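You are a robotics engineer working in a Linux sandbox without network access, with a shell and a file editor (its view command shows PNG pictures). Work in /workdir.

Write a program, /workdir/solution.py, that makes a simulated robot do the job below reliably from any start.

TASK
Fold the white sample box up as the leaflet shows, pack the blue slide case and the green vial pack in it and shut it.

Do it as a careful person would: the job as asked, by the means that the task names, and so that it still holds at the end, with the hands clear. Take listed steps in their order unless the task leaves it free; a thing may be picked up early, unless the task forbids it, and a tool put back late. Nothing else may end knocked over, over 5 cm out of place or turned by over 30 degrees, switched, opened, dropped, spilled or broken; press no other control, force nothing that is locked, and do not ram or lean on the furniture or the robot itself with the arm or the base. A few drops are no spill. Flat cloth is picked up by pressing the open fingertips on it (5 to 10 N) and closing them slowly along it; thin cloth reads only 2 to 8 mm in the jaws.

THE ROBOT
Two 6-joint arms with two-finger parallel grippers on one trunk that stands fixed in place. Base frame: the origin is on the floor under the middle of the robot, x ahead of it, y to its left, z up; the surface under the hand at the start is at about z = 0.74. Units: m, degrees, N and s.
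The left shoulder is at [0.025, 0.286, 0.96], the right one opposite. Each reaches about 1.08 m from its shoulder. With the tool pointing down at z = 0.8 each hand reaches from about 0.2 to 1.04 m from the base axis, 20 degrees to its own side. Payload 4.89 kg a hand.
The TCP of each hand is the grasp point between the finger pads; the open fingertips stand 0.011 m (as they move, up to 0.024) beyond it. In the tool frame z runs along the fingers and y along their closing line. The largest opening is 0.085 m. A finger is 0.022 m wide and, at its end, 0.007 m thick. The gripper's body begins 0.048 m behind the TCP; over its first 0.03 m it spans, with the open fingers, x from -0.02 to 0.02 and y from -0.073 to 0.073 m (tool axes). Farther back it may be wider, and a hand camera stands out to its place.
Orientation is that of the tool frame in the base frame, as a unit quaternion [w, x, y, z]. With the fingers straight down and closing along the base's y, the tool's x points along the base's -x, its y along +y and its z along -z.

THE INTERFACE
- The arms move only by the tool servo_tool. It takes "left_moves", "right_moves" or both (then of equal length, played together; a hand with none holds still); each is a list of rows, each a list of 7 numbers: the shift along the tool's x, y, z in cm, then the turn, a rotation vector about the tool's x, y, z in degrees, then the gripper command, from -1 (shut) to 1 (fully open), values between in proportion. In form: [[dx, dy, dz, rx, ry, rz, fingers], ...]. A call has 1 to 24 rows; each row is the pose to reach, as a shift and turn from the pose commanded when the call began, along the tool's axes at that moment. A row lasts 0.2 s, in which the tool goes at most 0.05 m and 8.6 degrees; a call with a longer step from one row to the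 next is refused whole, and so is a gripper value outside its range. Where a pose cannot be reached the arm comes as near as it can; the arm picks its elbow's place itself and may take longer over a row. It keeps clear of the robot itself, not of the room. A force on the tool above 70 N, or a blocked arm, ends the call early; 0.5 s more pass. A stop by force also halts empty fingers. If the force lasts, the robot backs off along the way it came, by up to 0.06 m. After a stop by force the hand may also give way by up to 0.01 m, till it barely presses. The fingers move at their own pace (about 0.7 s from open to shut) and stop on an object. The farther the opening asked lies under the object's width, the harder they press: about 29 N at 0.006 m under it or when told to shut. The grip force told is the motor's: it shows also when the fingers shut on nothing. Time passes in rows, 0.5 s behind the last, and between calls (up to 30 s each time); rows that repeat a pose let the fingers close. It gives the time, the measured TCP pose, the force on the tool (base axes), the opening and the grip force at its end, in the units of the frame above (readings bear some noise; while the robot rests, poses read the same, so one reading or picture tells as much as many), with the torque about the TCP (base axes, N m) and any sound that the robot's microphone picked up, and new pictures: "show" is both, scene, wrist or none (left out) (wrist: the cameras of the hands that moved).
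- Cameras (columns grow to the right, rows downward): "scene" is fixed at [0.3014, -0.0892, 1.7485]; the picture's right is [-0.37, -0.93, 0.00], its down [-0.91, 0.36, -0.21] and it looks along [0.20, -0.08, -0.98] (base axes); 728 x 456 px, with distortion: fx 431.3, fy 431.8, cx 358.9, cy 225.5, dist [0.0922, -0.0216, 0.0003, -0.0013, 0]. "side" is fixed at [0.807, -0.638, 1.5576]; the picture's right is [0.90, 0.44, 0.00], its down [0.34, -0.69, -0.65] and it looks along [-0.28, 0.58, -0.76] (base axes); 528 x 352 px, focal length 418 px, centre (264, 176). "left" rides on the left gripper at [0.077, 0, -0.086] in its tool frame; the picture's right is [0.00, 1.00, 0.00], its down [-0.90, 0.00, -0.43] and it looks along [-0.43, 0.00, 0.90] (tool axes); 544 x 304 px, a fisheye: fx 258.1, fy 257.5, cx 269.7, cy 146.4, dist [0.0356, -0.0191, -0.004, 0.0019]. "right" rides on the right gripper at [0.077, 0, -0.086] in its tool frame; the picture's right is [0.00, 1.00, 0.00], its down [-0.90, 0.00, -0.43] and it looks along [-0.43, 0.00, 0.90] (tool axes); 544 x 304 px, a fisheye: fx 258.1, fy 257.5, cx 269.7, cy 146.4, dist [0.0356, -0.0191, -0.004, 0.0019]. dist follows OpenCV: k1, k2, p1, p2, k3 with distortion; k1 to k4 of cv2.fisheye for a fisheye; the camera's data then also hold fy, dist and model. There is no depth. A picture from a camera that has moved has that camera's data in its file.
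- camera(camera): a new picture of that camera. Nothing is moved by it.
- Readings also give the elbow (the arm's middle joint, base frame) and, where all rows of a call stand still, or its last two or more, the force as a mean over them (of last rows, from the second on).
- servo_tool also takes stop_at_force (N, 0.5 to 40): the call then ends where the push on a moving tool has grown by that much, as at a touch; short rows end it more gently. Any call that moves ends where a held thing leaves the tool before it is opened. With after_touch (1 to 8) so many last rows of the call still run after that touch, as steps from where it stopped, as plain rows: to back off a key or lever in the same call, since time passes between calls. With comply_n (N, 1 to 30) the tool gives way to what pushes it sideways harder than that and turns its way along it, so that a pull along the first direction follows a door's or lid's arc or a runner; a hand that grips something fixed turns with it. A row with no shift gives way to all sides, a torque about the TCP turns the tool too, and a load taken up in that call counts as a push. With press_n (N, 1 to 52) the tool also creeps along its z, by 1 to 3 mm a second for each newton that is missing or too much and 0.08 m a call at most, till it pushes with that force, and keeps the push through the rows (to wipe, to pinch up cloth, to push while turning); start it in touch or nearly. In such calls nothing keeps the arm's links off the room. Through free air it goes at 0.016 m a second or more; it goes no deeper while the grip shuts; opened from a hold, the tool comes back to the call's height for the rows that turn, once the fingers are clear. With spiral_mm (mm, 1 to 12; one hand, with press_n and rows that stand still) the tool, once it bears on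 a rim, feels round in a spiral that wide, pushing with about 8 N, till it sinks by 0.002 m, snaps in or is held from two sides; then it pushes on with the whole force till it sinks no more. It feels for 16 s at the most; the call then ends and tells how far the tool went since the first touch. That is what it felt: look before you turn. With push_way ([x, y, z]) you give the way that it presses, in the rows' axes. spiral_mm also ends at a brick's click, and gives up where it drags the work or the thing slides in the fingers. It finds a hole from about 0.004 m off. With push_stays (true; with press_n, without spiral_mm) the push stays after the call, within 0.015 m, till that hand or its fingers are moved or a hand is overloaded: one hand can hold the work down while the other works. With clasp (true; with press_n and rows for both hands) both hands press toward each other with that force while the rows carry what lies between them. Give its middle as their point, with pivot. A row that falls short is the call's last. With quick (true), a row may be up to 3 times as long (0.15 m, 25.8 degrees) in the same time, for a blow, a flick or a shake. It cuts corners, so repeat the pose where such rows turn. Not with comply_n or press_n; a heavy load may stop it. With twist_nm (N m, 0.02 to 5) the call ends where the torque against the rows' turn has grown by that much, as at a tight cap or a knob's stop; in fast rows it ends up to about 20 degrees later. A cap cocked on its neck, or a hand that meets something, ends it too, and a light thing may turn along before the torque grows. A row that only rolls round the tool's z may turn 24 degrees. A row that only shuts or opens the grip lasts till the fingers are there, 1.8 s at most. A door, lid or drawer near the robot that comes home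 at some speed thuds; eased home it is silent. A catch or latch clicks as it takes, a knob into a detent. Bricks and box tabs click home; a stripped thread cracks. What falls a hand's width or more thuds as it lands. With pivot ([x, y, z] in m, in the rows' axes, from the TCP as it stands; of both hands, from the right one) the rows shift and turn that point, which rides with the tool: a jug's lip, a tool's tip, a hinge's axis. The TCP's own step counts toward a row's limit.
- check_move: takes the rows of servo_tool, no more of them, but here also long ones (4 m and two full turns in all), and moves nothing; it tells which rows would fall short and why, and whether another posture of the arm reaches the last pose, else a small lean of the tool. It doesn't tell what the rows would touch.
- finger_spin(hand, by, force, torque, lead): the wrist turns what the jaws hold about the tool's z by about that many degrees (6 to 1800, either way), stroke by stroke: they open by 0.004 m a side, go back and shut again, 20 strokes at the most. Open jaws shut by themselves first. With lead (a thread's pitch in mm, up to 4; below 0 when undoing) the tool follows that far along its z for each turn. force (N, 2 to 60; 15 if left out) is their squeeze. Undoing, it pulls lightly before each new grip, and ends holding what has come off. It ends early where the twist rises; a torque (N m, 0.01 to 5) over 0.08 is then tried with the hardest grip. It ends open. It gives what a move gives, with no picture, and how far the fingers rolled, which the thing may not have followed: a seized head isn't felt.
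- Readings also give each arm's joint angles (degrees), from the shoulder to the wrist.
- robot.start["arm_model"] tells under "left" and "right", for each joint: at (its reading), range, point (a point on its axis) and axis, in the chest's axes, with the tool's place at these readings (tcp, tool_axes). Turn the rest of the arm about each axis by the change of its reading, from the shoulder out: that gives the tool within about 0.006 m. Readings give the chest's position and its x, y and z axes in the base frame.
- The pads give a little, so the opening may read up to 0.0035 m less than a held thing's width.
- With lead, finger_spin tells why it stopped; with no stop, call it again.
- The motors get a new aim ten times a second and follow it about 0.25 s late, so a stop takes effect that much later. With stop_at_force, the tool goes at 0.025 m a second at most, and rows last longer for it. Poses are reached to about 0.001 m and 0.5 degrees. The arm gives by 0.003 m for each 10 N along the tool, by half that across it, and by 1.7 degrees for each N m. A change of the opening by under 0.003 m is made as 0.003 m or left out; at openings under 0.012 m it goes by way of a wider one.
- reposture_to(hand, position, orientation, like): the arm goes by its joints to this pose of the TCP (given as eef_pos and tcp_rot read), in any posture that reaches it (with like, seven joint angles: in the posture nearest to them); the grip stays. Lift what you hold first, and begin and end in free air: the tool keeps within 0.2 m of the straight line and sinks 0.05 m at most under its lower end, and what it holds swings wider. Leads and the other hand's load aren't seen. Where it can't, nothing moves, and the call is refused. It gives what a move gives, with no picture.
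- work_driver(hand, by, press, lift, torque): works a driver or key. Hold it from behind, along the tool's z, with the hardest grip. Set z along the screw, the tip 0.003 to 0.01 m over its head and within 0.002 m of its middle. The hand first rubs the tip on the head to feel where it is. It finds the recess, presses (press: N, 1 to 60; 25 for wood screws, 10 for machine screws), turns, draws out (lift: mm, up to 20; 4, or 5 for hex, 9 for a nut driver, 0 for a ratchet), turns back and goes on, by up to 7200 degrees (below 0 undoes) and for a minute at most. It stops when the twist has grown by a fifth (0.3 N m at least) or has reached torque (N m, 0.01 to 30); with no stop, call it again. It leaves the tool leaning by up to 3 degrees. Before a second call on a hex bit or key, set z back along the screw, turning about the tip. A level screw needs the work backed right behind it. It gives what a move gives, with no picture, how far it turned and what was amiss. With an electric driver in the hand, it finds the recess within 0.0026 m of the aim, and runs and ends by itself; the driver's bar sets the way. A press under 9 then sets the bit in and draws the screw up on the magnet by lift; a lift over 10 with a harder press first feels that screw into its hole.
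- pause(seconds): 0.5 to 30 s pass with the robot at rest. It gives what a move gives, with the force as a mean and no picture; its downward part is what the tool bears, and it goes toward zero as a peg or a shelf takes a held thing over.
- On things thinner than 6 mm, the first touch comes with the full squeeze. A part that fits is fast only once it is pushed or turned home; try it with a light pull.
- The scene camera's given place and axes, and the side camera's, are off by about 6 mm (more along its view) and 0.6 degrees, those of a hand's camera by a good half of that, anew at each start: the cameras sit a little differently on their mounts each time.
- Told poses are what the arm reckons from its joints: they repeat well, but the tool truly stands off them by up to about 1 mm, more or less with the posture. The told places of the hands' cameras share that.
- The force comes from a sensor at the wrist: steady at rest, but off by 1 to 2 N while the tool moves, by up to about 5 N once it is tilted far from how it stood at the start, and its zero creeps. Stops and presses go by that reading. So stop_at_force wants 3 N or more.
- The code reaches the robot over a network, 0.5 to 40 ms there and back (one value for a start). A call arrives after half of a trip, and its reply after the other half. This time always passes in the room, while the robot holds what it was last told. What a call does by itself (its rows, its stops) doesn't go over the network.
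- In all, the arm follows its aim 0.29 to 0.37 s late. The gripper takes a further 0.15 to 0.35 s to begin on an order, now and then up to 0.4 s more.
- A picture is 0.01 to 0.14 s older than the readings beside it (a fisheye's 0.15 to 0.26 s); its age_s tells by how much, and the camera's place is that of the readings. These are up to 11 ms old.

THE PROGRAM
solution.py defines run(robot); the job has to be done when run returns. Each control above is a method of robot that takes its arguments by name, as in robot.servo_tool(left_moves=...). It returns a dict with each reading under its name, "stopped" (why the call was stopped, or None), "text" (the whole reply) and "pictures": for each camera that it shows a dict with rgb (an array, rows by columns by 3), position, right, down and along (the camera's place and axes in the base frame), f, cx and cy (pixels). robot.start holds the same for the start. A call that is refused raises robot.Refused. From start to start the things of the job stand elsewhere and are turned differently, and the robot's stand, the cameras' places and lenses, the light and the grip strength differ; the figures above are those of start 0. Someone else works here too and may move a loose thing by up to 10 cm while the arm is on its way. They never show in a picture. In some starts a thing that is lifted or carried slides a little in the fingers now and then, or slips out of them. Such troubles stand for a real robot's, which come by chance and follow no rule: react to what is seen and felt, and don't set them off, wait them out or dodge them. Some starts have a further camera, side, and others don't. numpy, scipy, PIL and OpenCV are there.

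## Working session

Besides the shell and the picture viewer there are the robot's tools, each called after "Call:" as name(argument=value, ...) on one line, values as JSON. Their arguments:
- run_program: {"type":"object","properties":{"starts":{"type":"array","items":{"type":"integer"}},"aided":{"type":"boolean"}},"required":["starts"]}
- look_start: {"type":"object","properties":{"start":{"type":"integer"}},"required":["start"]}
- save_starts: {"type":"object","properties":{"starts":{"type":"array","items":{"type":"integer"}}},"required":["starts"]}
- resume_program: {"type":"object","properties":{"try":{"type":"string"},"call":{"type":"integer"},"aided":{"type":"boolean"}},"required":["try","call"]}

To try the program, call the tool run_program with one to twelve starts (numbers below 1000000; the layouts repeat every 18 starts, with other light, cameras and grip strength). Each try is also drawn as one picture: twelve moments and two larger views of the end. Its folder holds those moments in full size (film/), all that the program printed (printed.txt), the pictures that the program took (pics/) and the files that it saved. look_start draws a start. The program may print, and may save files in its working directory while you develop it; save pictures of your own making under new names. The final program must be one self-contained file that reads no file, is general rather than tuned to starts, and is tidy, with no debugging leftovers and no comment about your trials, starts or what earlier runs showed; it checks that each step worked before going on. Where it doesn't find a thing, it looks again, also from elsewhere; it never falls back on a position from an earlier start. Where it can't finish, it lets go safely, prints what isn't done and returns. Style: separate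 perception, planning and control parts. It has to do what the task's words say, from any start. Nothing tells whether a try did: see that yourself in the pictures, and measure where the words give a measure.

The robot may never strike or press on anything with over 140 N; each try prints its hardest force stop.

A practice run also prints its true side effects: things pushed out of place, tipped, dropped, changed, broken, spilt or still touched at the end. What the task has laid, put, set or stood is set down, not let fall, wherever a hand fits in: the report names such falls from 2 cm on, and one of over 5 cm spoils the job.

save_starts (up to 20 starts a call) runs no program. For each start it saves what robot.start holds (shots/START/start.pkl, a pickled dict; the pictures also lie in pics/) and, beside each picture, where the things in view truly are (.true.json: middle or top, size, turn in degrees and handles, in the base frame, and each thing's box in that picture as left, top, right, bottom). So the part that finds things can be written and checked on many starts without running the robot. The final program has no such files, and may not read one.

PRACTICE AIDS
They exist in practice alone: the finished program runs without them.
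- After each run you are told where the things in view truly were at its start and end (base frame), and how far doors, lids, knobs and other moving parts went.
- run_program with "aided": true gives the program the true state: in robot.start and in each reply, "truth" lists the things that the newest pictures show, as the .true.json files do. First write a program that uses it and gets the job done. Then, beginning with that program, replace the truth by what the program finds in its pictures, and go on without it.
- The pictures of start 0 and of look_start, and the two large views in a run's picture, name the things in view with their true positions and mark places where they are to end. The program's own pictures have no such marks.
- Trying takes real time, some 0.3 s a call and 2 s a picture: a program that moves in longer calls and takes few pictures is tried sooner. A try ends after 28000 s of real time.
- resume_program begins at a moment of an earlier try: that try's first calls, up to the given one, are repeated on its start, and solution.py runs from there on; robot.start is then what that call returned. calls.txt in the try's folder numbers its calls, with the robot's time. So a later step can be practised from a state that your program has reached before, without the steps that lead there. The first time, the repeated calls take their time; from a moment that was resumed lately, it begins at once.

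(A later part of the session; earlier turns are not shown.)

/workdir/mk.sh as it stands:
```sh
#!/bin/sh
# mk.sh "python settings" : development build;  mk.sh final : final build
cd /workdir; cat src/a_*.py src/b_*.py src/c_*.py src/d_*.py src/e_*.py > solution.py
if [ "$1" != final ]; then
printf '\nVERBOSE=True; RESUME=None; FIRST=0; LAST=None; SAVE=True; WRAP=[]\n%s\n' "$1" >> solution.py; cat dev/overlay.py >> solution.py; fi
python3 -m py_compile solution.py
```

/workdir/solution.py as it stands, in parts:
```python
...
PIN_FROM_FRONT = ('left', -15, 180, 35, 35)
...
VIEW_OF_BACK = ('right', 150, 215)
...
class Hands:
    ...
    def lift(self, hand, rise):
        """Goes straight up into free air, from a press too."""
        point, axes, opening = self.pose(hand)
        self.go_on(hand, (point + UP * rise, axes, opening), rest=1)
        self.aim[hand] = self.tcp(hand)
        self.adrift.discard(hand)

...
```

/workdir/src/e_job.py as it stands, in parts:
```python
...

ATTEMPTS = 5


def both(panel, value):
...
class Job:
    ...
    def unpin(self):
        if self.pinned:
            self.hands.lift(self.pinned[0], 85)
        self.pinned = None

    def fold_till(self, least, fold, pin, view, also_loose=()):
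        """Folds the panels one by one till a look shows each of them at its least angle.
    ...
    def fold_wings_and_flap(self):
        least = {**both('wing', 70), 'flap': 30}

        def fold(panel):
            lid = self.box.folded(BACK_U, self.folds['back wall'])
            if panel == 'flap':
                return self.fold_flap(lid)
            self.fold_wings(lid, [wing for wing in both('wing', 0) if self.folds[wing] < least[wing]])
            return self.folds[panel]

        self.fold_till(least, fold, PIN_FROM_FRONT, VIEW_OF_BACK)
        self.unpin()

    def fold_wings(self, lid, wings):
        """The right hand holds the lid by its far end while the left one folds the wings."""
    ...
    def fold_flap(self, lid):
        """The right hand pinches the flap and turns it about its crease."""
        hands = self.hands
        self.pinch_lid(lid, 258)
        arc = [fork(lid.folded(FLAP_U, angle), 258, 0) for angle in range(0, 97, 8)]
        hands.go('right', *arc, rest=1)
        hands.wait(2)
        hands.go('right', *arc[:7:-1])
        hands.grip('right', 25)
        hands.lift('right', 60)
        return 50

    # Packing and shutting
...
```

Call:
run_program(starts=[1008,1006,1003], aided=true)

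```text
start 1008: the program ran to its end; ended at 661 s after 331 calls; force stops 0; side effects: none; picture: runs/068_start1008/film.png
truly, at the start (base frame, m): white sample box middle [0.448, -0.075, 0.741], turned -95.0 degrees; blue slide case middle [0.475, 0.128, 0.749], turned 173.0 degrees; white sample box inside top [0.45, -0.075, 0.743], turned -95.0 degrees; green vial pack middle [0.47, -0.373, 0.749], turned -134.0 degrees; white sample box left lid wing middle [0.646, 0.002, 0.741], turned to 0.0 degrees (shut 90.0, open 0.0); white sample box left back ear middle [0.553, 0.021, 0.741], turned to 0.0 degrees (shut 90.0, open 0.0); white sample box right back ear middle [0.533, -0.189, 0.741], turned to 0.0 degrees (shut 90.0, open 0.0); white sample box right lid wing middle [0.628, -0.187, 0.741], turned to 0.0 degrees (shut 90.0, open 0.0); box leaflet middle [0.916, -0.014, 0.873], turned -80.0 degrees; white sample box right side middle [0.438, -0.18, 0.741], turned to -0.0 degrees (shut 90.0, open 0.0); white sample box lid middle [0.634, -0.092, 0.741], turned to -0.0 degrees (shut 90.0, open 0.0); white sample box left side middle [0.458, 0.03, 0.741], turned to -0.0 degrees (shut 90.0, open 0.0); white sample box lid flap middle [0.719, -0.1, 0.741], turned to 0.0 degrees (shut 90.0, open 0.0); white sample box back wall middle [0.544, -0.084, 0.741], turned to -0.0 degrees (shut 90.0, open 0.0); white sample box right front ear middle [0.341, -0.171, 0.741], turned to -0.0 degrees (shut 90.0, open 0.0); white sample box left front ear middle [0.361, 0.039, 0.741], turned to -0.0 degrees (shut 90.0, open 0.0)
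truly, at the end (base frame, m): white sample box middle [0.545, 0.017, 0.741], turned -178.0 degrees; blue slide case middle [0.51, 0.016, 0.752], turned 93.0 degrees; white sample box inside top [0.545, 0.015, 0.743], turned -178.0 degrees; green vial pack middle [0.572, 0.014, 0.752], turned -88.0 degrees
truly, parts that move: white sample box left lid wing turns from 90 (shut) to 0 (open) degrees: 0 at the start, 0 to 152.8 on the way, 88.7 at the end; white sample box left back ear turns from 90 (shut) to 0 (open) degrees: 0 at the start, -0.6 to 163.2 on the way, 89.4 at the end; white sample box right back ear turns from 90 (shut) to 0 (open) degrees: 0 at the start, -0.2 to 164.1 on the way, 89.4 at the end; white sample box right lid wing turns from 90 (shut) to 0 (open) degrees: 0 at the start, 0 to 150.9 on the way, 87.8 at the end; white sample box right side turns from 90 (shut) to 0 (open) degrees: -0 at the start, -0.1 to 133.5 on the way, 89.5 at the end; white sample box lid turns from 90 (shut) to 0 (open) degrees: -0 at the start, -0.2 to 93 on the way, 93 at the end; white sample box left side turns from 90 (shut) to 0 (open) degrees: -0 at the start, -0 to 134.5 on the way, 89.5 at the end; white sample box lid flap turns from 90 (shut) to 0 (open) degrees: 0 at the start, -7.1 to 103 on the way, 86.6 at the end
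122s c66 == 0  box[1, 0],0
202s c109 == 1 Ls=78 Rs=78 box[1, 0],-0
237s c123 == 2 Ls=76 Rs=75 Lfe=88 Rfe=88 box[1, 0],-0
275s c146 == 3 fw=36 wt=12 iw=10 box[0, 0],-0
334s c179 == 4 Ls=90 Rs=90 Lfe=90 Rfe=90 fw=90 wt=95 iw=85 box[1, 0],-0
379s c198 == 5 Lbe=95 Rbe=95 wt=93 box[1, 1],-0
436s c231 == 6 bw=42 lid=9 box[1, 1],-0
520s c265 == 7 bw=38 Lw=89 flap=51 box[1, 0],-0
604s c304 == 8 lid=13 Rw=88 box[1, 0],-0
661s c331 == 9  box[-2, -1],0
661s c331 DONE  box[-2, -1],0

start 1006: the program ran to its end; ended at 604 s after 302 calls; force stops 0; side effects: none; picture: runs/068_start1006/film.png
truly, at the start (base frame, m): white sample box middle [0.435, 0.02, 0.741], turned -179.0 degrees; blue slide case middle [0.359, 0.304, 0.749], turned -116.0 degrees; white sample box inside top [0.435, 0.018, 0.743], turned -179.0 degrees; green vial pack middle [0.33, -0.343, 0.749], turned -102.0 degrees; white sample box left front ear middle [0.538, 0.119, 0.741], turned to -0.0 degrees (shut 90.0, open 0.0); white sample box inner wall middle [0.431, 0.17, 0.741], turned to 0.0 degrees (shut 90.0, open 0.0); white sample box wall top middle [0.432, 0.143, 0.741], turned to -0.0 degrees (shut 90.0, open 0.0); white sample box front wall middle [0.433, 0.116, 0.741], turned to -0.0 degrees (shut 90.0, open 0.0); white sample box left lid wing middle [0.534, -0.167, 0.741], turned to 0.0 degrees (shut 90.0, open 0.0); white sample box lid flap middle [0.44, -0.252, 0.741], turned to 0.0 degrees (shut 90.0, open 0.0); white sample box left side middle [0.54, 0.022, 0.741], turned to -0.0 degrees (shut 90.0, open 0.0); white sample box lid middle [0.438, -0.166, 0.741], turned to 0.0 degrees (shut 90.0, open 0.0); box leaflet middle [0.799, 0.065, 0.873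], turned -76.0 degrees; white sample box right front ear middle [0.327, 0.115, 0.741], turned to -0.0 degrees (shut 90.0, open 0.0); white sample box left back ear middle [0.542, -0.073, 0.741], turned to 0.0 degrees (shut 90.0, open 0.0); white sample box back wall middle [0.437, -0.076, 0.741], turned to -0.0 degrees (shut 90.0, open 0.0)
truly, at the end (base frame, m): white sample box middle [0.441, 0.029, 0.741], turned -179.0 degrees; blue slide case middle [0.405, 0.024, 0.752], turned -89.0 degrees; white sample box inside top [0.441, 0.027, 0.743], turned -179.0 degrees; green vial pack middle [0.468, 0.024, 0.752], turned -89.0 degrees
truly, parts that move: white sample box left front ear turns from 90 (shut) to 0 (open) degrees: -0 at the start, -1.5 to 153.9 on the way, 89.6 at the end; white sample box inner wall turns from 90 (shut) to 0 (open) degrees: 0 at the start, 0 to 123.4 on the way, 86.4 at the end; white sample box wall top turns from 90 (shut) to 0 (open) degrees: -0 at the start, -0 to 95.8 on the way, 92.7 at the end; white sample box front wall turns from 90 (shut) to 0 (open) degrees: -0 at the start, -0.1 to 90.7 on the way, 89.4 at the end; white sample box left lid wing turns from 90 (shut) to 0 (open) degrees: 0 at the start, 0 to 150.8 on the way, 87.8 at the end; white sample box lid flap turns from 90 (shut) to 0 (open) degrees: 0 at the start, -7.5 to 102.7 on the way, 86.8 at the end; white sample box left side turns from 90 (shut) to 0 (open) degrees: -0 at the start, -0 to 135 on the way, 89.5 at the end; white sample box lid turns from 90 (shut) to 0 (open) degrees: 0 at the start, -0.5 to 92.8 on the way, 92.8 at the end
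74s c40 == 0  box[1, 0],-0
153s c81 == 1 Ls=78 Rs=78 box[1, -1],0
188s c95 == 2 Ls=76 Rs=76 Lfe=89 Rfe=88 box[0, -1],0
227s c118 == 3 fw=36 wt=9 iw=16 box[1, -1],0
281s c150 == 4 Ls=90 Rfe=90 fw=90 wt=95 iw=85 box[2, -1],-0
328s c169 == 5 Rs=90 Lbe=96 Rbe=95 wt=93 box[1, -1],0
384s c202 == 6 bw=42 lid=9 box[2, -1],-0
473s c236 == 7 bw=38 Lw=88 flap=50 box[2, -1],0
551s c275 == 8 lid=14 Rw=90 box[0, -1],0
604s c302 == 9  box[-2, -1],0
604s c302 DONE  box[-2, -1],0

start 1003: the program ran to its end; ended at 647 s after 314 calls; force stops 0; side effects: none; picture: runs/068_start1003/film.png
truly, at the start (base frame, m): white sample box middle [0.573, 0.031, 0.741], turned -149.0 degrees; blue slide case middle [0.556, 0.298, 0.749], turned 164.0 degrees; white sample box inside top [0.574, 0.03, 0.743], turned -149.0 degrees; green vial pack middle [0.494, -0.305, 0.749], turned 109.0 degrees; white sample box right lid wing middle [0.59, -0.18, 0.741], turned to 0.0 degrees (shut 90.0, open 0.0); white sample box right back ear middle [0.532, -0.105, 0.741], turned to 0.0 degrees (shut 90.0, open 0.0); white sample box lid middle [0.669, -0.128, 0.741], turned to 0.0 degrees (shut 90.0, open 0.0); white sample box lid flap middle [0.714, -0.201, 0.741], turned to 0.0 degrees (shut 90.0, open 0.0); white sample box back wall middle [0.622, -0.051, 0.741], turned to -0.0 degrees (shut 90.0, open 0.0); white sample box left front ear middle [0.612, 0.169, 0.741], turned to -0.0 degrees (shut 90.0, open 0.0); white sample box right side middle [0.482, -0.024, 0.741], turned to -0.0 degrees (shut 90.0, open 0.0); white sample box left side middle [0.663, 0.086, 0.741], turned to -0.0 degrees (shut 90.0, open 0.0); white sample box left lid wing middle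 [0.752, -0.081, 0.741], turned to 0.0 degrees (shut 90.0, open 0.0); white sample box inner wall middle [0.495, 0.16, 0.741], turned to 0.0 degrees (shut 90.0, open 0.0); white sample box wall top middle [0.509, 0.136, 0.741], turned to -0.0 degrees (shut 90.0, open 0.0); white sample box front wall middle [0.523, 0.113, 0.741], turned to -0.0 degrees (shut 90.0, open 0.0)
truly, at the end (base frame, m): white sample box middle [0.563, 0.022, 0.741], turned 180.0 degrees; blue slide case middle [0.526, 0.023, 0.752], turned 88.0 degrees; white sample box inside top [0.563, 0.02, 0.743], turned 180.0 degrees; green vial pack middle [0.59, 0.021, 0.752], turned 90.0 degrees
truly, parts that move: white sample box right lid wing turns from 90 (shut) to 0 (open) degrees: 0 at the start, 0 to 154.2 on the way, 89.5 at the end; white sample box right back ear turns from 90 (shut) to 0 (open) degrees: 0 at the start, -0.1 to 160.6 on the way, 89.4 at the end; white sample box lid turns from 90 (shut) to 0 (open) degrees: 0 at the start, -0.3 to 92.7 on the way, 92.7 at the end; white sample box lid flap turns from 90 (shut) to 0 (open) degrees: 0 at the start, -7.7 to 101.9 on the way, 86.8 at the end; white sample box back wall turns from 90 (shut) to 0 (open) degrees: -0 at the start, -1.2 to 90.7 on the way, 87.3 at the end; white sample box left front ear turns from 90 (shut) to 0 (open) degrees: -0 at the start, -0.1 to 154.3 on the way, 89.6 at the end; white sample box right side turns from 90 (shut) to 0 (open) degrees: -0 at the start, -0.1 to 132.4 on the way, 89.5 at the end; white sample box left side turns from 90 (shut) to 0 (open) degrees: -0 at the start, -0.1 to 134.1 on the way, 89.5 at the end
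100s c50 == 0  box[0, 0],-0
179s c92 == 1 Ls=78 Rs=77 box[0, -1],0
213s c106 == 2 Ls=75 Lfe=89 Rfe=88 box[0, 0],0
253s c129 == 3 fw=37 wt=5 iw=17 box[1, 0],0
310s c162 == 4 Ls=90 Rfe=90 fw=90 wt=95 iw=85 box[1, -1],0
355s c181 == 5 Rs=90 Lbe=96 Rbe=93 wt=93 box[0, -1],0
412s c214 == 6 bw=41 lid=10 box[1, -2],0
501s c248 == 7 bw=39 Lw=86 flap=51 box[3, -1],1
585s c287 == 8 lid=14 Rw=90 box[-1, -1],0
647s c314 == 9  box[-2, -1],0
647s c314 DONE  box[-2, -1],0
```

```bash
cd /workdir; for s in 1008 1006 1003; do echo "#### $s"; grep -E "^  |==" runs/068_start$s/trace.txt | cut -c1-220; done
```

```text
#### 1008
== 0 make room for the blank
  calib 1 1.00 426.5,-76.4,-5.4 {'scene': [0.0, -0.0, -25.4, -0.1, -0.4, 0.0]}
  calib 7 0.97 447.8,-74.2,-5.3 {'left': [6.0, 2.0, -7.9, 0.2, 0.1, 0.1], 'right': [-3.6, 3.0, 4.6, 0.2, 0.3, 0.3], 'scene': [1.6, -20.5, -22.7, -0.1, -0.0, -0.1]}
  calib 1 1.00 426.5,-78.7,-5.4 {'scene': [-0.0, -0.0, -25.3, -0.2, -0.3, 0.0]}
  box scene share 1.00  at 448,-74,-5 
  blue scene at 475,129,0,173 true [475.0, 128.0, 0.0] 173.0 tilt 0
  green scene at 471,-373,0,46 true [470.0, -373.0, 0.0] 46.0 tilt 0
  box scene share 0.99  at 448,-74,-5 
  blue scene at 475,129,0,173 true [475.0, 128.0, 0.0] 173.0 tilt 0
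  green scene at 471,-373,0,46 true [470.0, -373.0, 0.0] 46.0 tilt 0
  blue left at 474,129,0,173 true [475.0, 128.0, 0.0] 173.0 tilt 0
  blue left at 483,291,23,173 true [480.0, 290.0, 26.0] 173.0 tilt 0
  box scene share 1.00  at 448,-74,-5 
  blue scene at 477,292,0,173 true [478.0, 290.0, 0.0] 173.0 tilt 0
  green scene at 471,-373,0,46 true [470.0, -373.0, 0.0] 46.0 tilt 0
  green right at 469,-372,0,46 true [470.0, -373.0, 0.0] 46.0 tilt 0
  green right at 406,-378,26,46 true [405.0, -380.0, 27.0] 46.0 tilt 0
  box scene share 0.99  at 448,-74,-5 
  blue scene at 477,292,0,173 true [478.0, 290.0, 0.0] 173.0 tilt 0
  green scene at 406,-382,0,46 true [405.0, -382.0, 0.0] 46.0 tilt 0
  box scene share 1.00  at 538,9,-88 
  blue scene at 477,292,0,173 true [478.0, 290.0, 0.0] 173.0 tilt 0
  green scene at 406,-382,0,46 true [405.0, -382.0, 0.0] 46.0 tilt 0
== 1 fold the sides up
  box left share 0.99 err [-0.6, 0.2],0.2 at 539,9,-88 Ls -1/-0.0 Rs -1/-0.1
  box left share 0.96 err [-0.8, 0.4],0.2 at 539,9,-88 Ls -2/0.1 Rs -1/0.1
  box left share 0.96 err [-0.7, -0.9],0.2 at 538,9,-88 Ls 80/78.1 Rs -1/0.1
  box left share 0.95 err [-0.7, 0.2],0.0 at 543,9,-89 Ls 80/78.1 Rs 79/77.5
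== 2 fold the front ears in
  box left share 0.94 err [-0.5, 0.3],-0.0 at 543,9,-89 Ls 79/78.1 Rs 79/77.5 Lfe 0/-0.6 Rfe -0/0.1
  box left share 0.92 err [-0.2, 0.4],0.2 at 543,9,-89 Ls 78/76.0 Rs 79/77.5 Lfe 91/88.4 Rfe -0/0.1
  box left share 0.93 err [-0.6, 0.0],0.2 at 543,9,-89 Ls 78/76.0 Rs 77/75.0 Lfe 91/88.3 Rfe 91/88.1
== 3 raise the front wall
  box left share 0.92 err [-0.5, -0.0],0.2 at 543,9,-89 Ls 78/76.0 Rs 77/74.9 fw 0/-0.0
  box left share 0.94 err [-0.2, 0.1],0.2 at 543,8,-89 Ls 78/75.9 Rs 77/74.9 fw 39/36.4
== 4 roll the inner wall in and click its tabs home
  box left share 0.90 err [-0.7, -0.3],0.2 at 541,8,-89 fw 39/36.2 Ls 78/75.9 Rs 77/74.9
  box left share 0.97 err [-0.9, 0.3],0.1 at 542,10,-89 fw 89/89.5 Ls 91/89.9 Rs 91/89.9
== 5 fold the back ears in
  box right share 0.94 err [-0.3, -0.8],-0.0 at 541,10,-89 Lbe 2/-0.5 Rbe 2/-0.2
  box right share 0.88 err [-0.5, -0.6],0.0 at 541,10,-89 Lbe 2/-0.5 Rbe 2/-0.2
  box right share 0.88 err [-0.3, -0.8],-0.0 at 542,9,-89 Lbe 95/94.9 Rbe 2/-0.2
  box right share 0.88 err [-0.6, -0.9],0.1 at 542,10,-89 Lbe 95/94.9 Rbe 95/95.3
== 6 raise the back wall and the lid
  box right share 0.90 err [-1.0, -1.2],0.1 at 542,10,-89 bw 1/0.1
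  box right share 0.83 err [-1.0, -0.8],0.1 at 544,10,-89 bw 49/41.6
== 7 fold the lid's wings and flap in
  box right share 0.84 err [-1.2, -0.8],0.1 at 544,10,-89 Lw -2/ Rw -6/ flap 0/-1.3
  box right share 0.89 err [-0.8, -0.6],0.1 at 544,15,-89 Lw 96/89.4 Rw 94/88.3 flap 0/-0.4
  box right share 0.82 err [-1.1, -1.1],0.0 at 544,15,-88 Lw 98/89.4 Rw 95/ flap -2/-0.4
  box right share 0.83 err [-1.0, -1.2],0.1 at 545,15,-89 Lw 101/89.4 Rw 96/ flap 50/50.6
== 8 pack the slide case and the vial pack
  box left share 0.69 err [-0.5, 0.1],0.0 at 546,15,-89 bw 50/
  tray blue None
  tray green None
  blue scene at 477,292,0,172 true [478.0, 290.0, 0.0] 173.0 tilt 0
  blue left at 477,292,0,173 true [478.0, 290.0, 0.0] 173.0 tilt 0
  blue left at 501,198,24,92 true [501.0, 199.0, 27.0] 92.0 tilt 0
  box left share 0.71 err [-0.8, 0.2],0.5 at 546,15,-88 bw 53/
  tray blue [-43. -47.] [ 38. -11.]
  tray green None
  green scene at 405,-382,0,46 true [405.0, -382.0, 0.0] 46.0 tilt 0
  green right at 404,-381,0,46 true [405.0, -382.0, 0.0] 46.0 tilt 0
  green right at 375,12,25,92 true [376.0, 10.0, 27.0] 92.0 tilt 0
  box left share 0.71 err [-0.5, 0.3],0.5 at 546,15,-88 bw 53/
  tray blue [-41. -50.] [ 37. -14.]
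  tray green [-45.  -0.] [47. 47.]
== 9 shut the lid
  box left share 0.68 err [-0.7, 0.2],0.5 at 546,15,-88 bw 54/ lid -1/13.1
#### 1006
== 0 make room for the blank
  calib 1 1.00 428.3,42.2,-88.9 {'scene': [-0.0, -0.0, -0.0, 0.1, 0.2, -0.0]}
  calib 7 0.98 435.1,20.7,-88.8 {'left': [-0.7, -0.1, -4.4, -0.1, 0.4, 0.1], 'right': [0.2, -0.4, 4.7, 0.2, 0.1, 0.0], 'scene': [-8.4, 18.1, -2.6, 0.0, 0.0, -0.1]}
  calib 1 1.00 428.3,42.2,-88.9 {'scene': [0.0, -0.0, -0.1, 0.1, 0.2, -0.0]}
  box scene share 1.00  at 435,21,-89 
  blue scene at 359,307,0,63 true [359.0, 304.0, 0.0] 64.0 tilt 0
  green scene at 331,-342,0,78 true [330.0, -343.0, 0.0] 78.0 tilt 0
  box scene share 1.00  at 435,21,-89 
  blue scene at 359,307,0,63 true [359.0, 304.0, 0.0] 64.0 tilt 0
  green scene at 331,-342,0,78 true [330.0, -343.0, 0.0] 78.0 tilt 0
  green right at 331,-341,0,78 true [330.0, -343.0, 0.0] 78.0 tilt 0
  green right at 556,-379,26,78 true [556.0, -382.0, 27.0] 78.0 tilt 0
  box scene share 1.00  at 435,21,-89 
  blue scene at 359,307,0,63 true [359.0, 304.0, 0.0] 64.0 tilt 0
  green scene at 556,-382,0,78 true [555.0, -384.0, 0.0] 78.0 tilt 0
== 1 fold the sides up
  box left share 1.00 err [-1.2, 1.1],0.1 at 436,21,-89 Ls -1/-0.0 Rs -1/-0.0
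  box left share 0.98 err [-0.8, 1.1],0.1 at 436,21,-89 Ls -1/0.1 Rs -1/0.1
  box left share 0.96 err [-0.7, 1.2],-0.1 at 436,21,-89 Ls 80/78.5 Rs -1/0.1
  box left share 0.96 err [-0.7, 1.3],-0.1 at 440,21,-89 Ls 80/78.5 Rs 80/77.7
== 2 fold the front ears in
  box left share 0.92 err [-0.7, 1.1],-0.1 at 439,21,-89 Ls 81/78.5 Rs 80/77.7 Lfe -1/-1.3 Rfe -1/-0.0
  box left share 0.93 err [-0.8, 1.1],-0.1 at 439,21,-89 Ls 78/76.3 Rs 80/77.7 Lfe 91/89.2 Rfe -1/-0.0
  box left share 0.89 err [0.1, 1.2],-0.1 at 439,20,-89 Ls 79/76.3 Rs 78/76.0 Lfe 91/89.1 Rfe 91/87.8
== 3 raise the front wall
  box left share 0.93 err [-1.5, 0.9],-0.0 at 439,21,-89 Ls 78/76.3 Rs 78/75.9 fw -1/-0.0
  box left share 0.91 err [-1.2, 1.0],-0.1 at 439,20,-89 Ls 78/76.3 Rs 78/75.9 fw 41/35.5
== 4 roll the inner wall in and click its tabs home
  box left share 0.91 err [-0.7, 1.2],0.1 at 438,20,-89 fw 41/35.2 Ls 79/76.3 Rs 78/75.9
  box left share 0.92 err [-2.0, 0.9],0.1 at 440,23,-89 fw 92/89.5 Ls 92/89.9 Rs 91/
== 5 fold the back ears in
  box right share 0.95 err [-1.3, 0.5],0.1 at 439,22,-89 Lbe 0/-1.2 Rbe 2/-0.2
  box right share 0.90 err [-0.9, 0.9],-0.1 at 440,22,-89 Lbe 1/-1.2 Rbe 2/-0.2
  box right share 0.91 err [-0.9, 0.3],-0.1 at 440,22,-89 Lbe 95/95.7 Rbe 2/-0.2
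  box right share 0.89 err [-1.3, 1.2],-0.2 at 440,22,-89 Lbe 95/95.7 Rbe 95/95.4
== 6 raise the back wall and the lid
  box right share 0.91 err [-2.1, 1.0],-0.1 at 440,23,-89 bw 1/0.1
  box right share 0.81 err [-1.6, 1.0],0.1 at 441,22,-89 bw 49/41.6
== 7 fold the lid's wings and flap in
  box right share 0.86 err [-1.5, 1.2],0.2 at 441,22,-89 Lw -5/0.0 Rw -6/ flap -1/-1.2
  box right share 0.92 err [-1.1, 1.3],0.1 at 442,27,-89 Lw 95/88.2 Rw 95/89.5 flap 0/-0.3
  box right share 0.85 err [-1.7, 0.6],0.1 at 441,28,-89 Lw 97/88.2 Rw 95/ flap -3/-0.3
  box right share 0.81 err [-1.8, 1.1],-0.1 at 442,28,-89 Lw 94/88.2 Rw 97/ flap 51/50.3
== 8 pack the slide case and the vial pack
  box left share 0.77 err [-0.2, 0.9],-0.4 at 442,26,-89 bw 50/
  tray blue None
  tray green None
  blue scene at 359,307,0,63 true [359.0, 304.0, 0.0] 64.0 tilt 0
  blue left at 360,304,0,64 true [359.0, 304.0, 0.0] 64.0 tilt 0
  blue left at 390,211,24,91 true [388.0, 208.0, 27.0] 91.0 tilt 0
  box left share 0.83 err [-0.2, 0.8],-0.1 at 442,27,-89 bw 49/38.1
  tray blue [-37. -48.] [ 42. -12.]
  tray green None
  green scene at 556,-383,0,78 true [555.0, -384.0, 0.0] 78.0 tilt 0
  green right at 555,-382,0,78 true [555.0, -384.0, 0.0] 78.0 tilt 0
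  green right at 610,31,26,91 true [610.0, 27.0, 26.0] 91.0 tilt 0
  box left share 0.81 err [-0.2, 0.9],-0.1 at 442,27,-89 bw 49/38.1
  tray blue [-37. -50.] [ 44. -14.]
  tray green [-42.   0.] [50. 49.]
== 9 shut the lid
  box left share 0.83 err [-0.2, 0.8],-0.1 at 442,27,-89 bw 52/38.1 lid -4/13.5
#### 1003
== 0 make room for the blank
  calib 1 1.00 569.7,41.7,-59.0 {'scene': [-0.0, -0.1, -13.4, -0.6, -0.1, 0.0]}
  calib 7 0.97 573.1,31.3,-58.8 {'left': [-4.9, 5.0, 1.7, -0.0, -0.1, 0.6], 'right': [1.3, 0.5, -5.2, 0.4, 0.3, 0.1], 'scene': [2.3, -2.0, -11.0, -0.2, 0.0, -0.1]}
  calib 1 1.00 569.2,42.0,-59.0 {'scene': [-0.0, -0.1, -13.5, -0.6, -0.0, 0.0]}
  box scene share 1.00  at 573,31,-59 
  blue scene at 557,300,0,163 true [556.0, 298.0, 0.0] 164.0 tilt 0
  green scene at 494,-305,0,109 true [494.0, -305.0, 0.0] 109.0 tilt 0
  box scene share 1.00  at 573,31,-59 
  blue scene at 557,300,0,163 true [556.0, 298.0, 0.0] 164.0 tilt 0
  green scene at 494,-305,0,109 true [494.0, -305.0, 0.0] 109.0 tilt 0
  green right at 494,-306,0,109 true [494.0, -305.0, 0.0] 109.0 tilt 0
  green right at 682,-382,26,109 true [680.0, -379.0, 27.0] 109.0 tilt 0
  box scene share 1.00  at 573,31,-59 
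  blue scene at 557,300,0,163 true [556.0, 298.0, 0.0] 164.0 tilt 0
  green scene at 679,-377,0,109 true [679.0, -377.0, 0.0] 109.0 tilt 0
  box scene share 1.00  at 555,10,-90 
  blue scene at 557,300,0,163 true [556.0, 298.0, 0.0] 164.0 tilt 0
  green scene at 679,-377,0,109 true [679.0, -377.0, 0.0] 109.0 tilt 0
== 1 fold the sides up
  box left share 0.99 err [0.3, 1.1],-0.2 at 556,10,-90 Ls -1/-0.1 Rs -1/-0.1
  box left share 0.97 err [-0.1, 0.8],-0.1 at 556,10,-90 Ls -2/0.1 Rs -1/0.1
  box left share 0.96 err [0.5, 0.7],-0.2 at 556,10,-90 Ls 80/78.0 Rs -1/0.1
  box left share 0.95 err [0.3, 0.7],-0.2 at 560,10,-90 Ls 80/77.9 Rs 79/76.8
== 2 fold the front ears in
  box left share 0.95 err [0.4, 0.7],-0.2 at 560,10,-90 Ls 80/77.9 Rs 79/76.8 Lfe 0/-0.1 Rfe -0/0.1
  box left share 0.95 err [0.5, 0.6],-0.2 at 560,10,-90 Ls 77/75.4 Rs 79/76.8 Lfe 91/89.1 Rfe -0/0.0
  box left share 0.95 err [0.4, 0.4],-0.1 at 560,10,-90 Ls 77/75.4 Rs 78/75.5 Lfe 91/89.1 Rfe 91/87.7
== 3 raise the front wall
  box left share 0.95 err [0.1, 0.4],-0.1 at 560,10,-90 Ls 77/75.4 Rs 78/75.5 fw -1/-0.0
  box left share 0.92 err [-0.6, 0.2],-0.1 at 559,10,-90 Ls 77/75.4 Rs 78/75.5 fw 41/36.7
== 4 roll the inner wall in and click its tabs home
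  box left share 0.86 err [-0.5, 0.6],-0.3 at 558,10,-90 fw 40/36.3 Ls 77/75.4 Rs 78/75.5
  box left share 0.95 err [-0.6, 0.6],-0.4 at 560,11,-90 fw 92/89.5 Ls 91/89.9 Rs 91/
== 5 fold the back ears in
  box right share 0.92 err [-0.1, 1.3],-0.6 at 560,10,-91 Lbe 0/-0.2 Rbe 2/-0.1
  box right share 0.87 err [0.4, 1.0],-0.4 at 560,10,-90 Lbe 0/-0.2 Rbe 2/-0.1
  box right share 0.90 err [0.0, 1.2],-0.4 at 561,10,-91 Lbe 95/96.4 Rbe 2/-0.1
  box right share 0.88 err [-0.2, 0.9],-0.3 at 561,10,-90 Lbe 95/96.4 Rbe 95/93.1
== 6 raise the back wall and the lid
  box right share 0.89 err [-0.9, 1.2],-0.4 at 561,11,-91 bw 1/0.1
  box right share 0.80 err [-1.2, 1.7],-0.2 at 563,11,-90 bw 49/41.4
== 7 fold the lid's wings and flap in
  box right share 0.88 err [-1.2, 1.1],-0.2 at 562,11,-90 Lw -10/ Rw -6/ flap 1/-1.2
  box right share 0.93 err [-0.0, 1.5],0.1 at 562,15,-90 Lw 94/86.5 Rw 96/90.3 flap 0/-0.2
  box right share 0.86 err [-1.4, 1.2],0.0 at 562,17,-90 Lw 95/86.5 Rw 97/ flap -4/-0.2
  box right share 0.75 err [-3.3, 1.2],-0.5 at 563,19,-91 Lw 92/86.5 Rw 96/ flap 102/50.7
== 8 pack the slide case and the vial pack
  box left share 0.59 err [0.9, 0.7],-0.7 at 563,15,-90 bw 50/
  tray blue None
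  tray green None
  blue scene at 557,300,0,164 true [556.0, 298.0, 0.0] 164.0 tilt 0
  blue left at 556,297,0,163 true [556.0, 298.0, 0.0] 164.0 tilt 0
  blue left at 557,202,24,90 true [558.0, 205.0, 26.0] 90.0 tilt 0
  box left share 0.67 err [0.7, 1.0],-0.1 at 563,15,-90 bw 50/39.0
  tray blue [-42. -46.] [ 38. -12.]
  tray green None
  green scene at 679,-377,0,109 true [679.0, -377.0, 0.0] 109.0 tilt 0
  green right at 680,-378,0,109 true [679.0, -377.0, 0.0] 109.0 tilt 0
  green right at 733,13,26,90 true [733.0, 16.0, 28.0] 91.0 tilt 0
  box left share 0.65 err [1.0, 1.4],-0.3 at 565,15,-90 bw 50/39.0
  tray blue [-42. -50.] [ 38. -16.]
  tray green [-46.   2.] [44. 48.]
== 9 shut the lid
  box left share 0.57 err [-3.8, 1.1],-0.2 at 564,20,-90 bw 44/39.0 lid 9/13.8
```

View /workdir/runs/068_start1008/film.png

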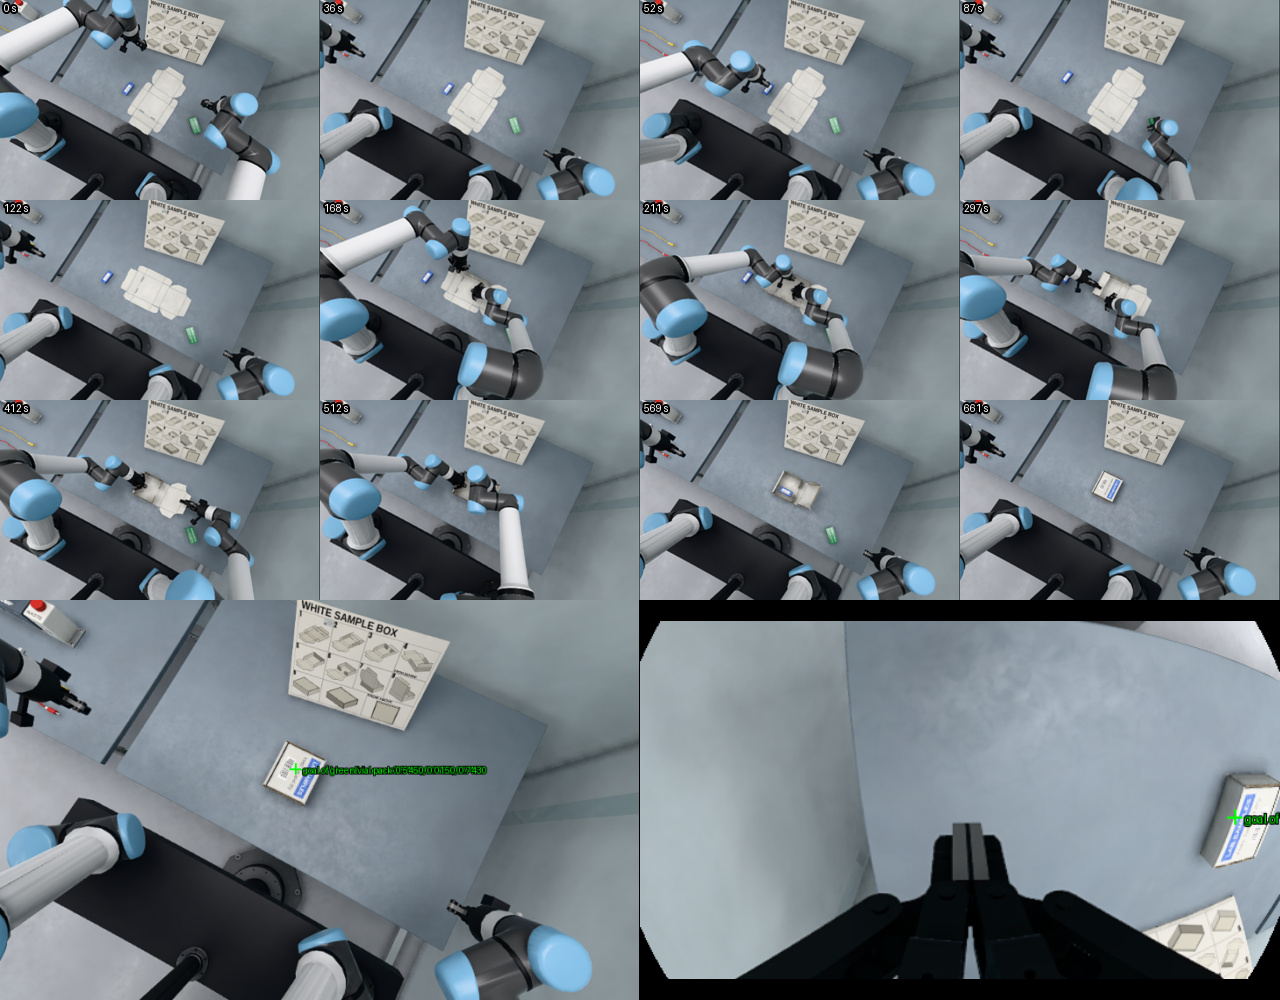

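```bash
cd /workdir; for d in runs/06[2-8]_*; do [ -f $d/trace.txt ] && { echo "#### $d"; grep -E "^  box|==" $d/trace.txt | awk '/== 7/{p=1} p' | grep -vE "==" | tail -6 | cut -c1-150; }; done 2>/dev/null | tail -130
```

```text
#### runs/062_start106
#### runs/063_start106
#### runs/064_start16
#### runs/064_start18
#### runs/064_start19
#### runs/064_start30
#### runs/065_start106
  box right share 0.82 err [-0.1, 2.8],-0.4 at 443,23,-90 Lw 96/88.3 Rw 94/ flap -0/-0.2
  box right share 0.81 err [-0.5, 2.2],-0.5 at 443,23,-90 Lw 98/88.3 Rw 95/ flap 50/51.0
  box left share 0.78 err [1.5, 1.4],-0.7 at 442,22,-90 bw 48/36.8
  box left share 0.76 err [1.1, 1.6],-0.2 at 442,22,-90 bw 49/36.8
  box left share 0.76 err [1.6, 1.4],-0.2 at 442,22,-90 bw 49/36.8
  box left share 0.72 err [1.7, 1.1],-0.6 at 442,22,-90 bw 53/36.8 lid -7/12.7
#### runs/065_start108
  box left share 0.66 err [1.0, 0.7],0.1 at 553,18,-88 bw 48/
  box left share 0.69 err [1.2, 0.9],0.3 at 553,17,-88 bw 48/36.5
  box scene share 0.91  at 554,18,-88 bw 48/
  box left share 0.70 err [1.1, 0.9],0.1 at 553,18,-88 bw 49/
  box left share 0.73 err [0.9, 0.7],0.3 at 553,18,-88 bw 48/36.5
  box left share 0.71 err [0.7, 0.9],0.3 at 553,18,-88 bw 49/36.5 lid -1/13.6
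#### runs/067_start106
#### runs/068_start1003
  box right share 0.86 err [-1.4, 1.2],0.0 at 562,17,-90 Lw 95/86.5 Rw 97/ flap -4/-0.2
  box right share 0.75 err [-3.3, 1.2],-0.5 at 563,19,-91 Lw 92/86.5 Rw 96/ flap 102/50.7
  box left share 0.59 err [0.9, 0.7],-0.7 at 563,15,-90 bw 50/
  box left share 0.67 err [0.7, 1.0],-0.1 at 563,15,-90 bw 50/39.0
  box left share 0.65 err [1.0, 1.4],-0.3 at 565,15,-90 bw 50/39.0
  box left share 0.57 err [-3.8, 1.1],-0.2 at 564,20,-90 bw 44/39.0 lid 9/13.8
#### runs/068_start1006
  box right share 0.85 err [-1.7, 0.6],0.1 at 441,28,-89 Lw 97/88.2 Rw 95/ flap -3/-0.3
  box right share 0.81 err [-1.8, 1.1],-0.1 at 442,28,-89 Lw 94/88.2 Rw 97/ flap 51/50.3
  box left share 0.77 err [-0.2, 0.9],-0.4 at 442,26,-89 bw 50/
  box left share 0.83 err [-0.2, 0.8],-0.1 at 442,27,-89 bw 49/38.1
  box left share 0.81 err [-0.2, 0.9],-0.1 at 442,27,-89 bw 49/38.1
  box left share 0.83 err [-0.2, 0.8],-0.1 at 442,27,-89 bw 52/38.1 lid -4/13.5
#### runs/068_start1008
  box right share 0.82 err [-1.1, -1.1],0.0 at 544,15,-88 Lw 98/89.4 Rw 95/ flap -2/-0.4
  box right share 0.83 err [-1.0, -1.2],0.1 at 545,15,-89 Lw 101/89.4 Rw 96/ flap 50/50.6
  box left share 0.69 err [-0.5, 0.1],0.0 at 546,15,-89 bw 50/
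  box left share 0.71 err [-0.8, 0.2],0.5 at 546,15,-88 bw 53/
  box left share 0.71 err [-0.5, 0.3],0.5 at 546,15,-88 bw 53/
  box left share 0.68 err [-0.7, 0.2],0.5 at 546,15,-88 bw 54/ lid -1/13.1
```

```bash
cd /workdir; ls -d runs/06* ; for d in runs/06[0-8]_*; do [ -f $d/trace.txt ] && { grep -H -E "^  box.* flap " $d/trace.txt | tail -1 | cut -c1-170; }; done 2>/dev/null; ls dev
```

```text
runs/060_start100
runs/060_start101
runs/060_start102
runs/060_start103
runs/060_start104
runs/060_start105
runs/060_start106
runs/060_start107
runs/060_start108
runs/060_start109
runs/061_start106
runs/062_start106
runs/063_start106
runs/064_start16
runs/064_start18
runs/064_start19
runs/064_start30
runs/065_start106
runs/065_start108
runs/067_start106
runs/068_start1003
runs/068_start1006
runs/068_start1008
runs/065_start106/trace.txt:  box right share 0.81 err [-0.5, 2.2],-0.5 at 443,23,-90 Lw 98/88.3 Rw 95/ flap 50/51.0
runs/065_start108/trace.txt:  box right share 0.87 err [0.0, -0.4],-0.1 at 552,18,-88 Lw 96/87.9 Rw 98/ flap 49/50.1
runs/068_start1003/trace.txt:  box right share 0.75 err [-3.3, 1.2],-0.5 at 563,19,-91 Lw 92/86.5 Rw 96/ flap 102/50.7
runs/068_start1006/trace.txt:  box right share 0.81 err [-1.8, 1.1],-0.1 at 442,28,-89 Lw 94/88.2 Rw 97/ flap 51/50.3
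runs/068_start1008/trace.txt:  box right share 0.83 err [-1.0, -1.2],0.1 at 545,15,-89 Lw 101/89.4 Rw 96/ flap 50/50.6
a.png
aid.py
b.png
base.py
cam.py
ctl.py
data.py
e1.py
e10.py
e11.py
e12.py
e13.py
e14.py
e15.py
e16.py
e2.py
e3.py
e4.py
e5.py
e6.py
e7.py
e8.py
e9.py
ev.py
ev2.py
exp_reach.txt
lg.py
m0.png
m1.png
m2.png
overlay.py
per.py
pry.py
r.py
r2.py
slit.py
slit2.py
slit3.py
steps.py
sum.py
t1.py
t2.py
t3.py
t4.py
t5.py
t6.py
t7.py
t_bad.txt
t_once.txt
tr.sh
tr2.sh
v.png
v1.py
v2.py
v3.py
w.png
x1.py
```

```bash
cd /workdir; python3 - <<'E'
import re
p='src/e_job.py'; s=open(p).read()
s=s.replace("""        self.fold_till(least, fold, PIN_FROM_FRONT, VIEW_OF_BACK)
        self.unpin()
""","""        self.fold_till(least, fold, PIN_FROM_FRONT, VIEW_OF_BACK)
        self.folds['flap'] = min(self.folds['flap'], FLAP_REST)    # from above, a steeper flap looks the same
        self.unpin()
""")
s=s.replace("""        hands.lift('right', 60)
        return 50
""","""        hands.lift('right', 60)
        return FLAP_REST
""")
s=s.replace("ATTEMPTS = 5\n","ATTEMPTS = 5\nFLAP_REST = 50.    # the angle that the folded flap springs back to\n")
open(p,'w').write(s)
E
./mk.sh final; grep -n "FLAP_REST" solution.py; awk 'length>120' solution.py | wc -l; python3 -m pyflakes solution.py 2>&1 | head; tail -15 solution.py; wc -l solution.py; cp solution.py bak/solution_v2.py; cp -r src bak/src_v2
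```

```text
874:FLAP_REST = 50.    # the angle that the folded flap springs back to
1326:        self.folds['flap'] = min(self.folds['flap'], FLAP_REST)    # from above, a steeper flap looks the same
1352:        return FLAP_REST
0
python3.13: No module named pyflakes
            trouble = error
    return trouble


def run(robot):
    job = Job(robot)
    steps = job.steps()
    for index, (_, step) in enumerate(steps):
        trouble = attempt(job, step, robot.Refused)
        if trouble:
            with suppress(Failed, robot.Refused):
                job.let_go()
            print(f'Stopped: {trouble}. Not done:', '; '.join(name for name, _ in steps[index:]))
            return
    print('The box is folded, packed and shut.')
1443 solution.py
```

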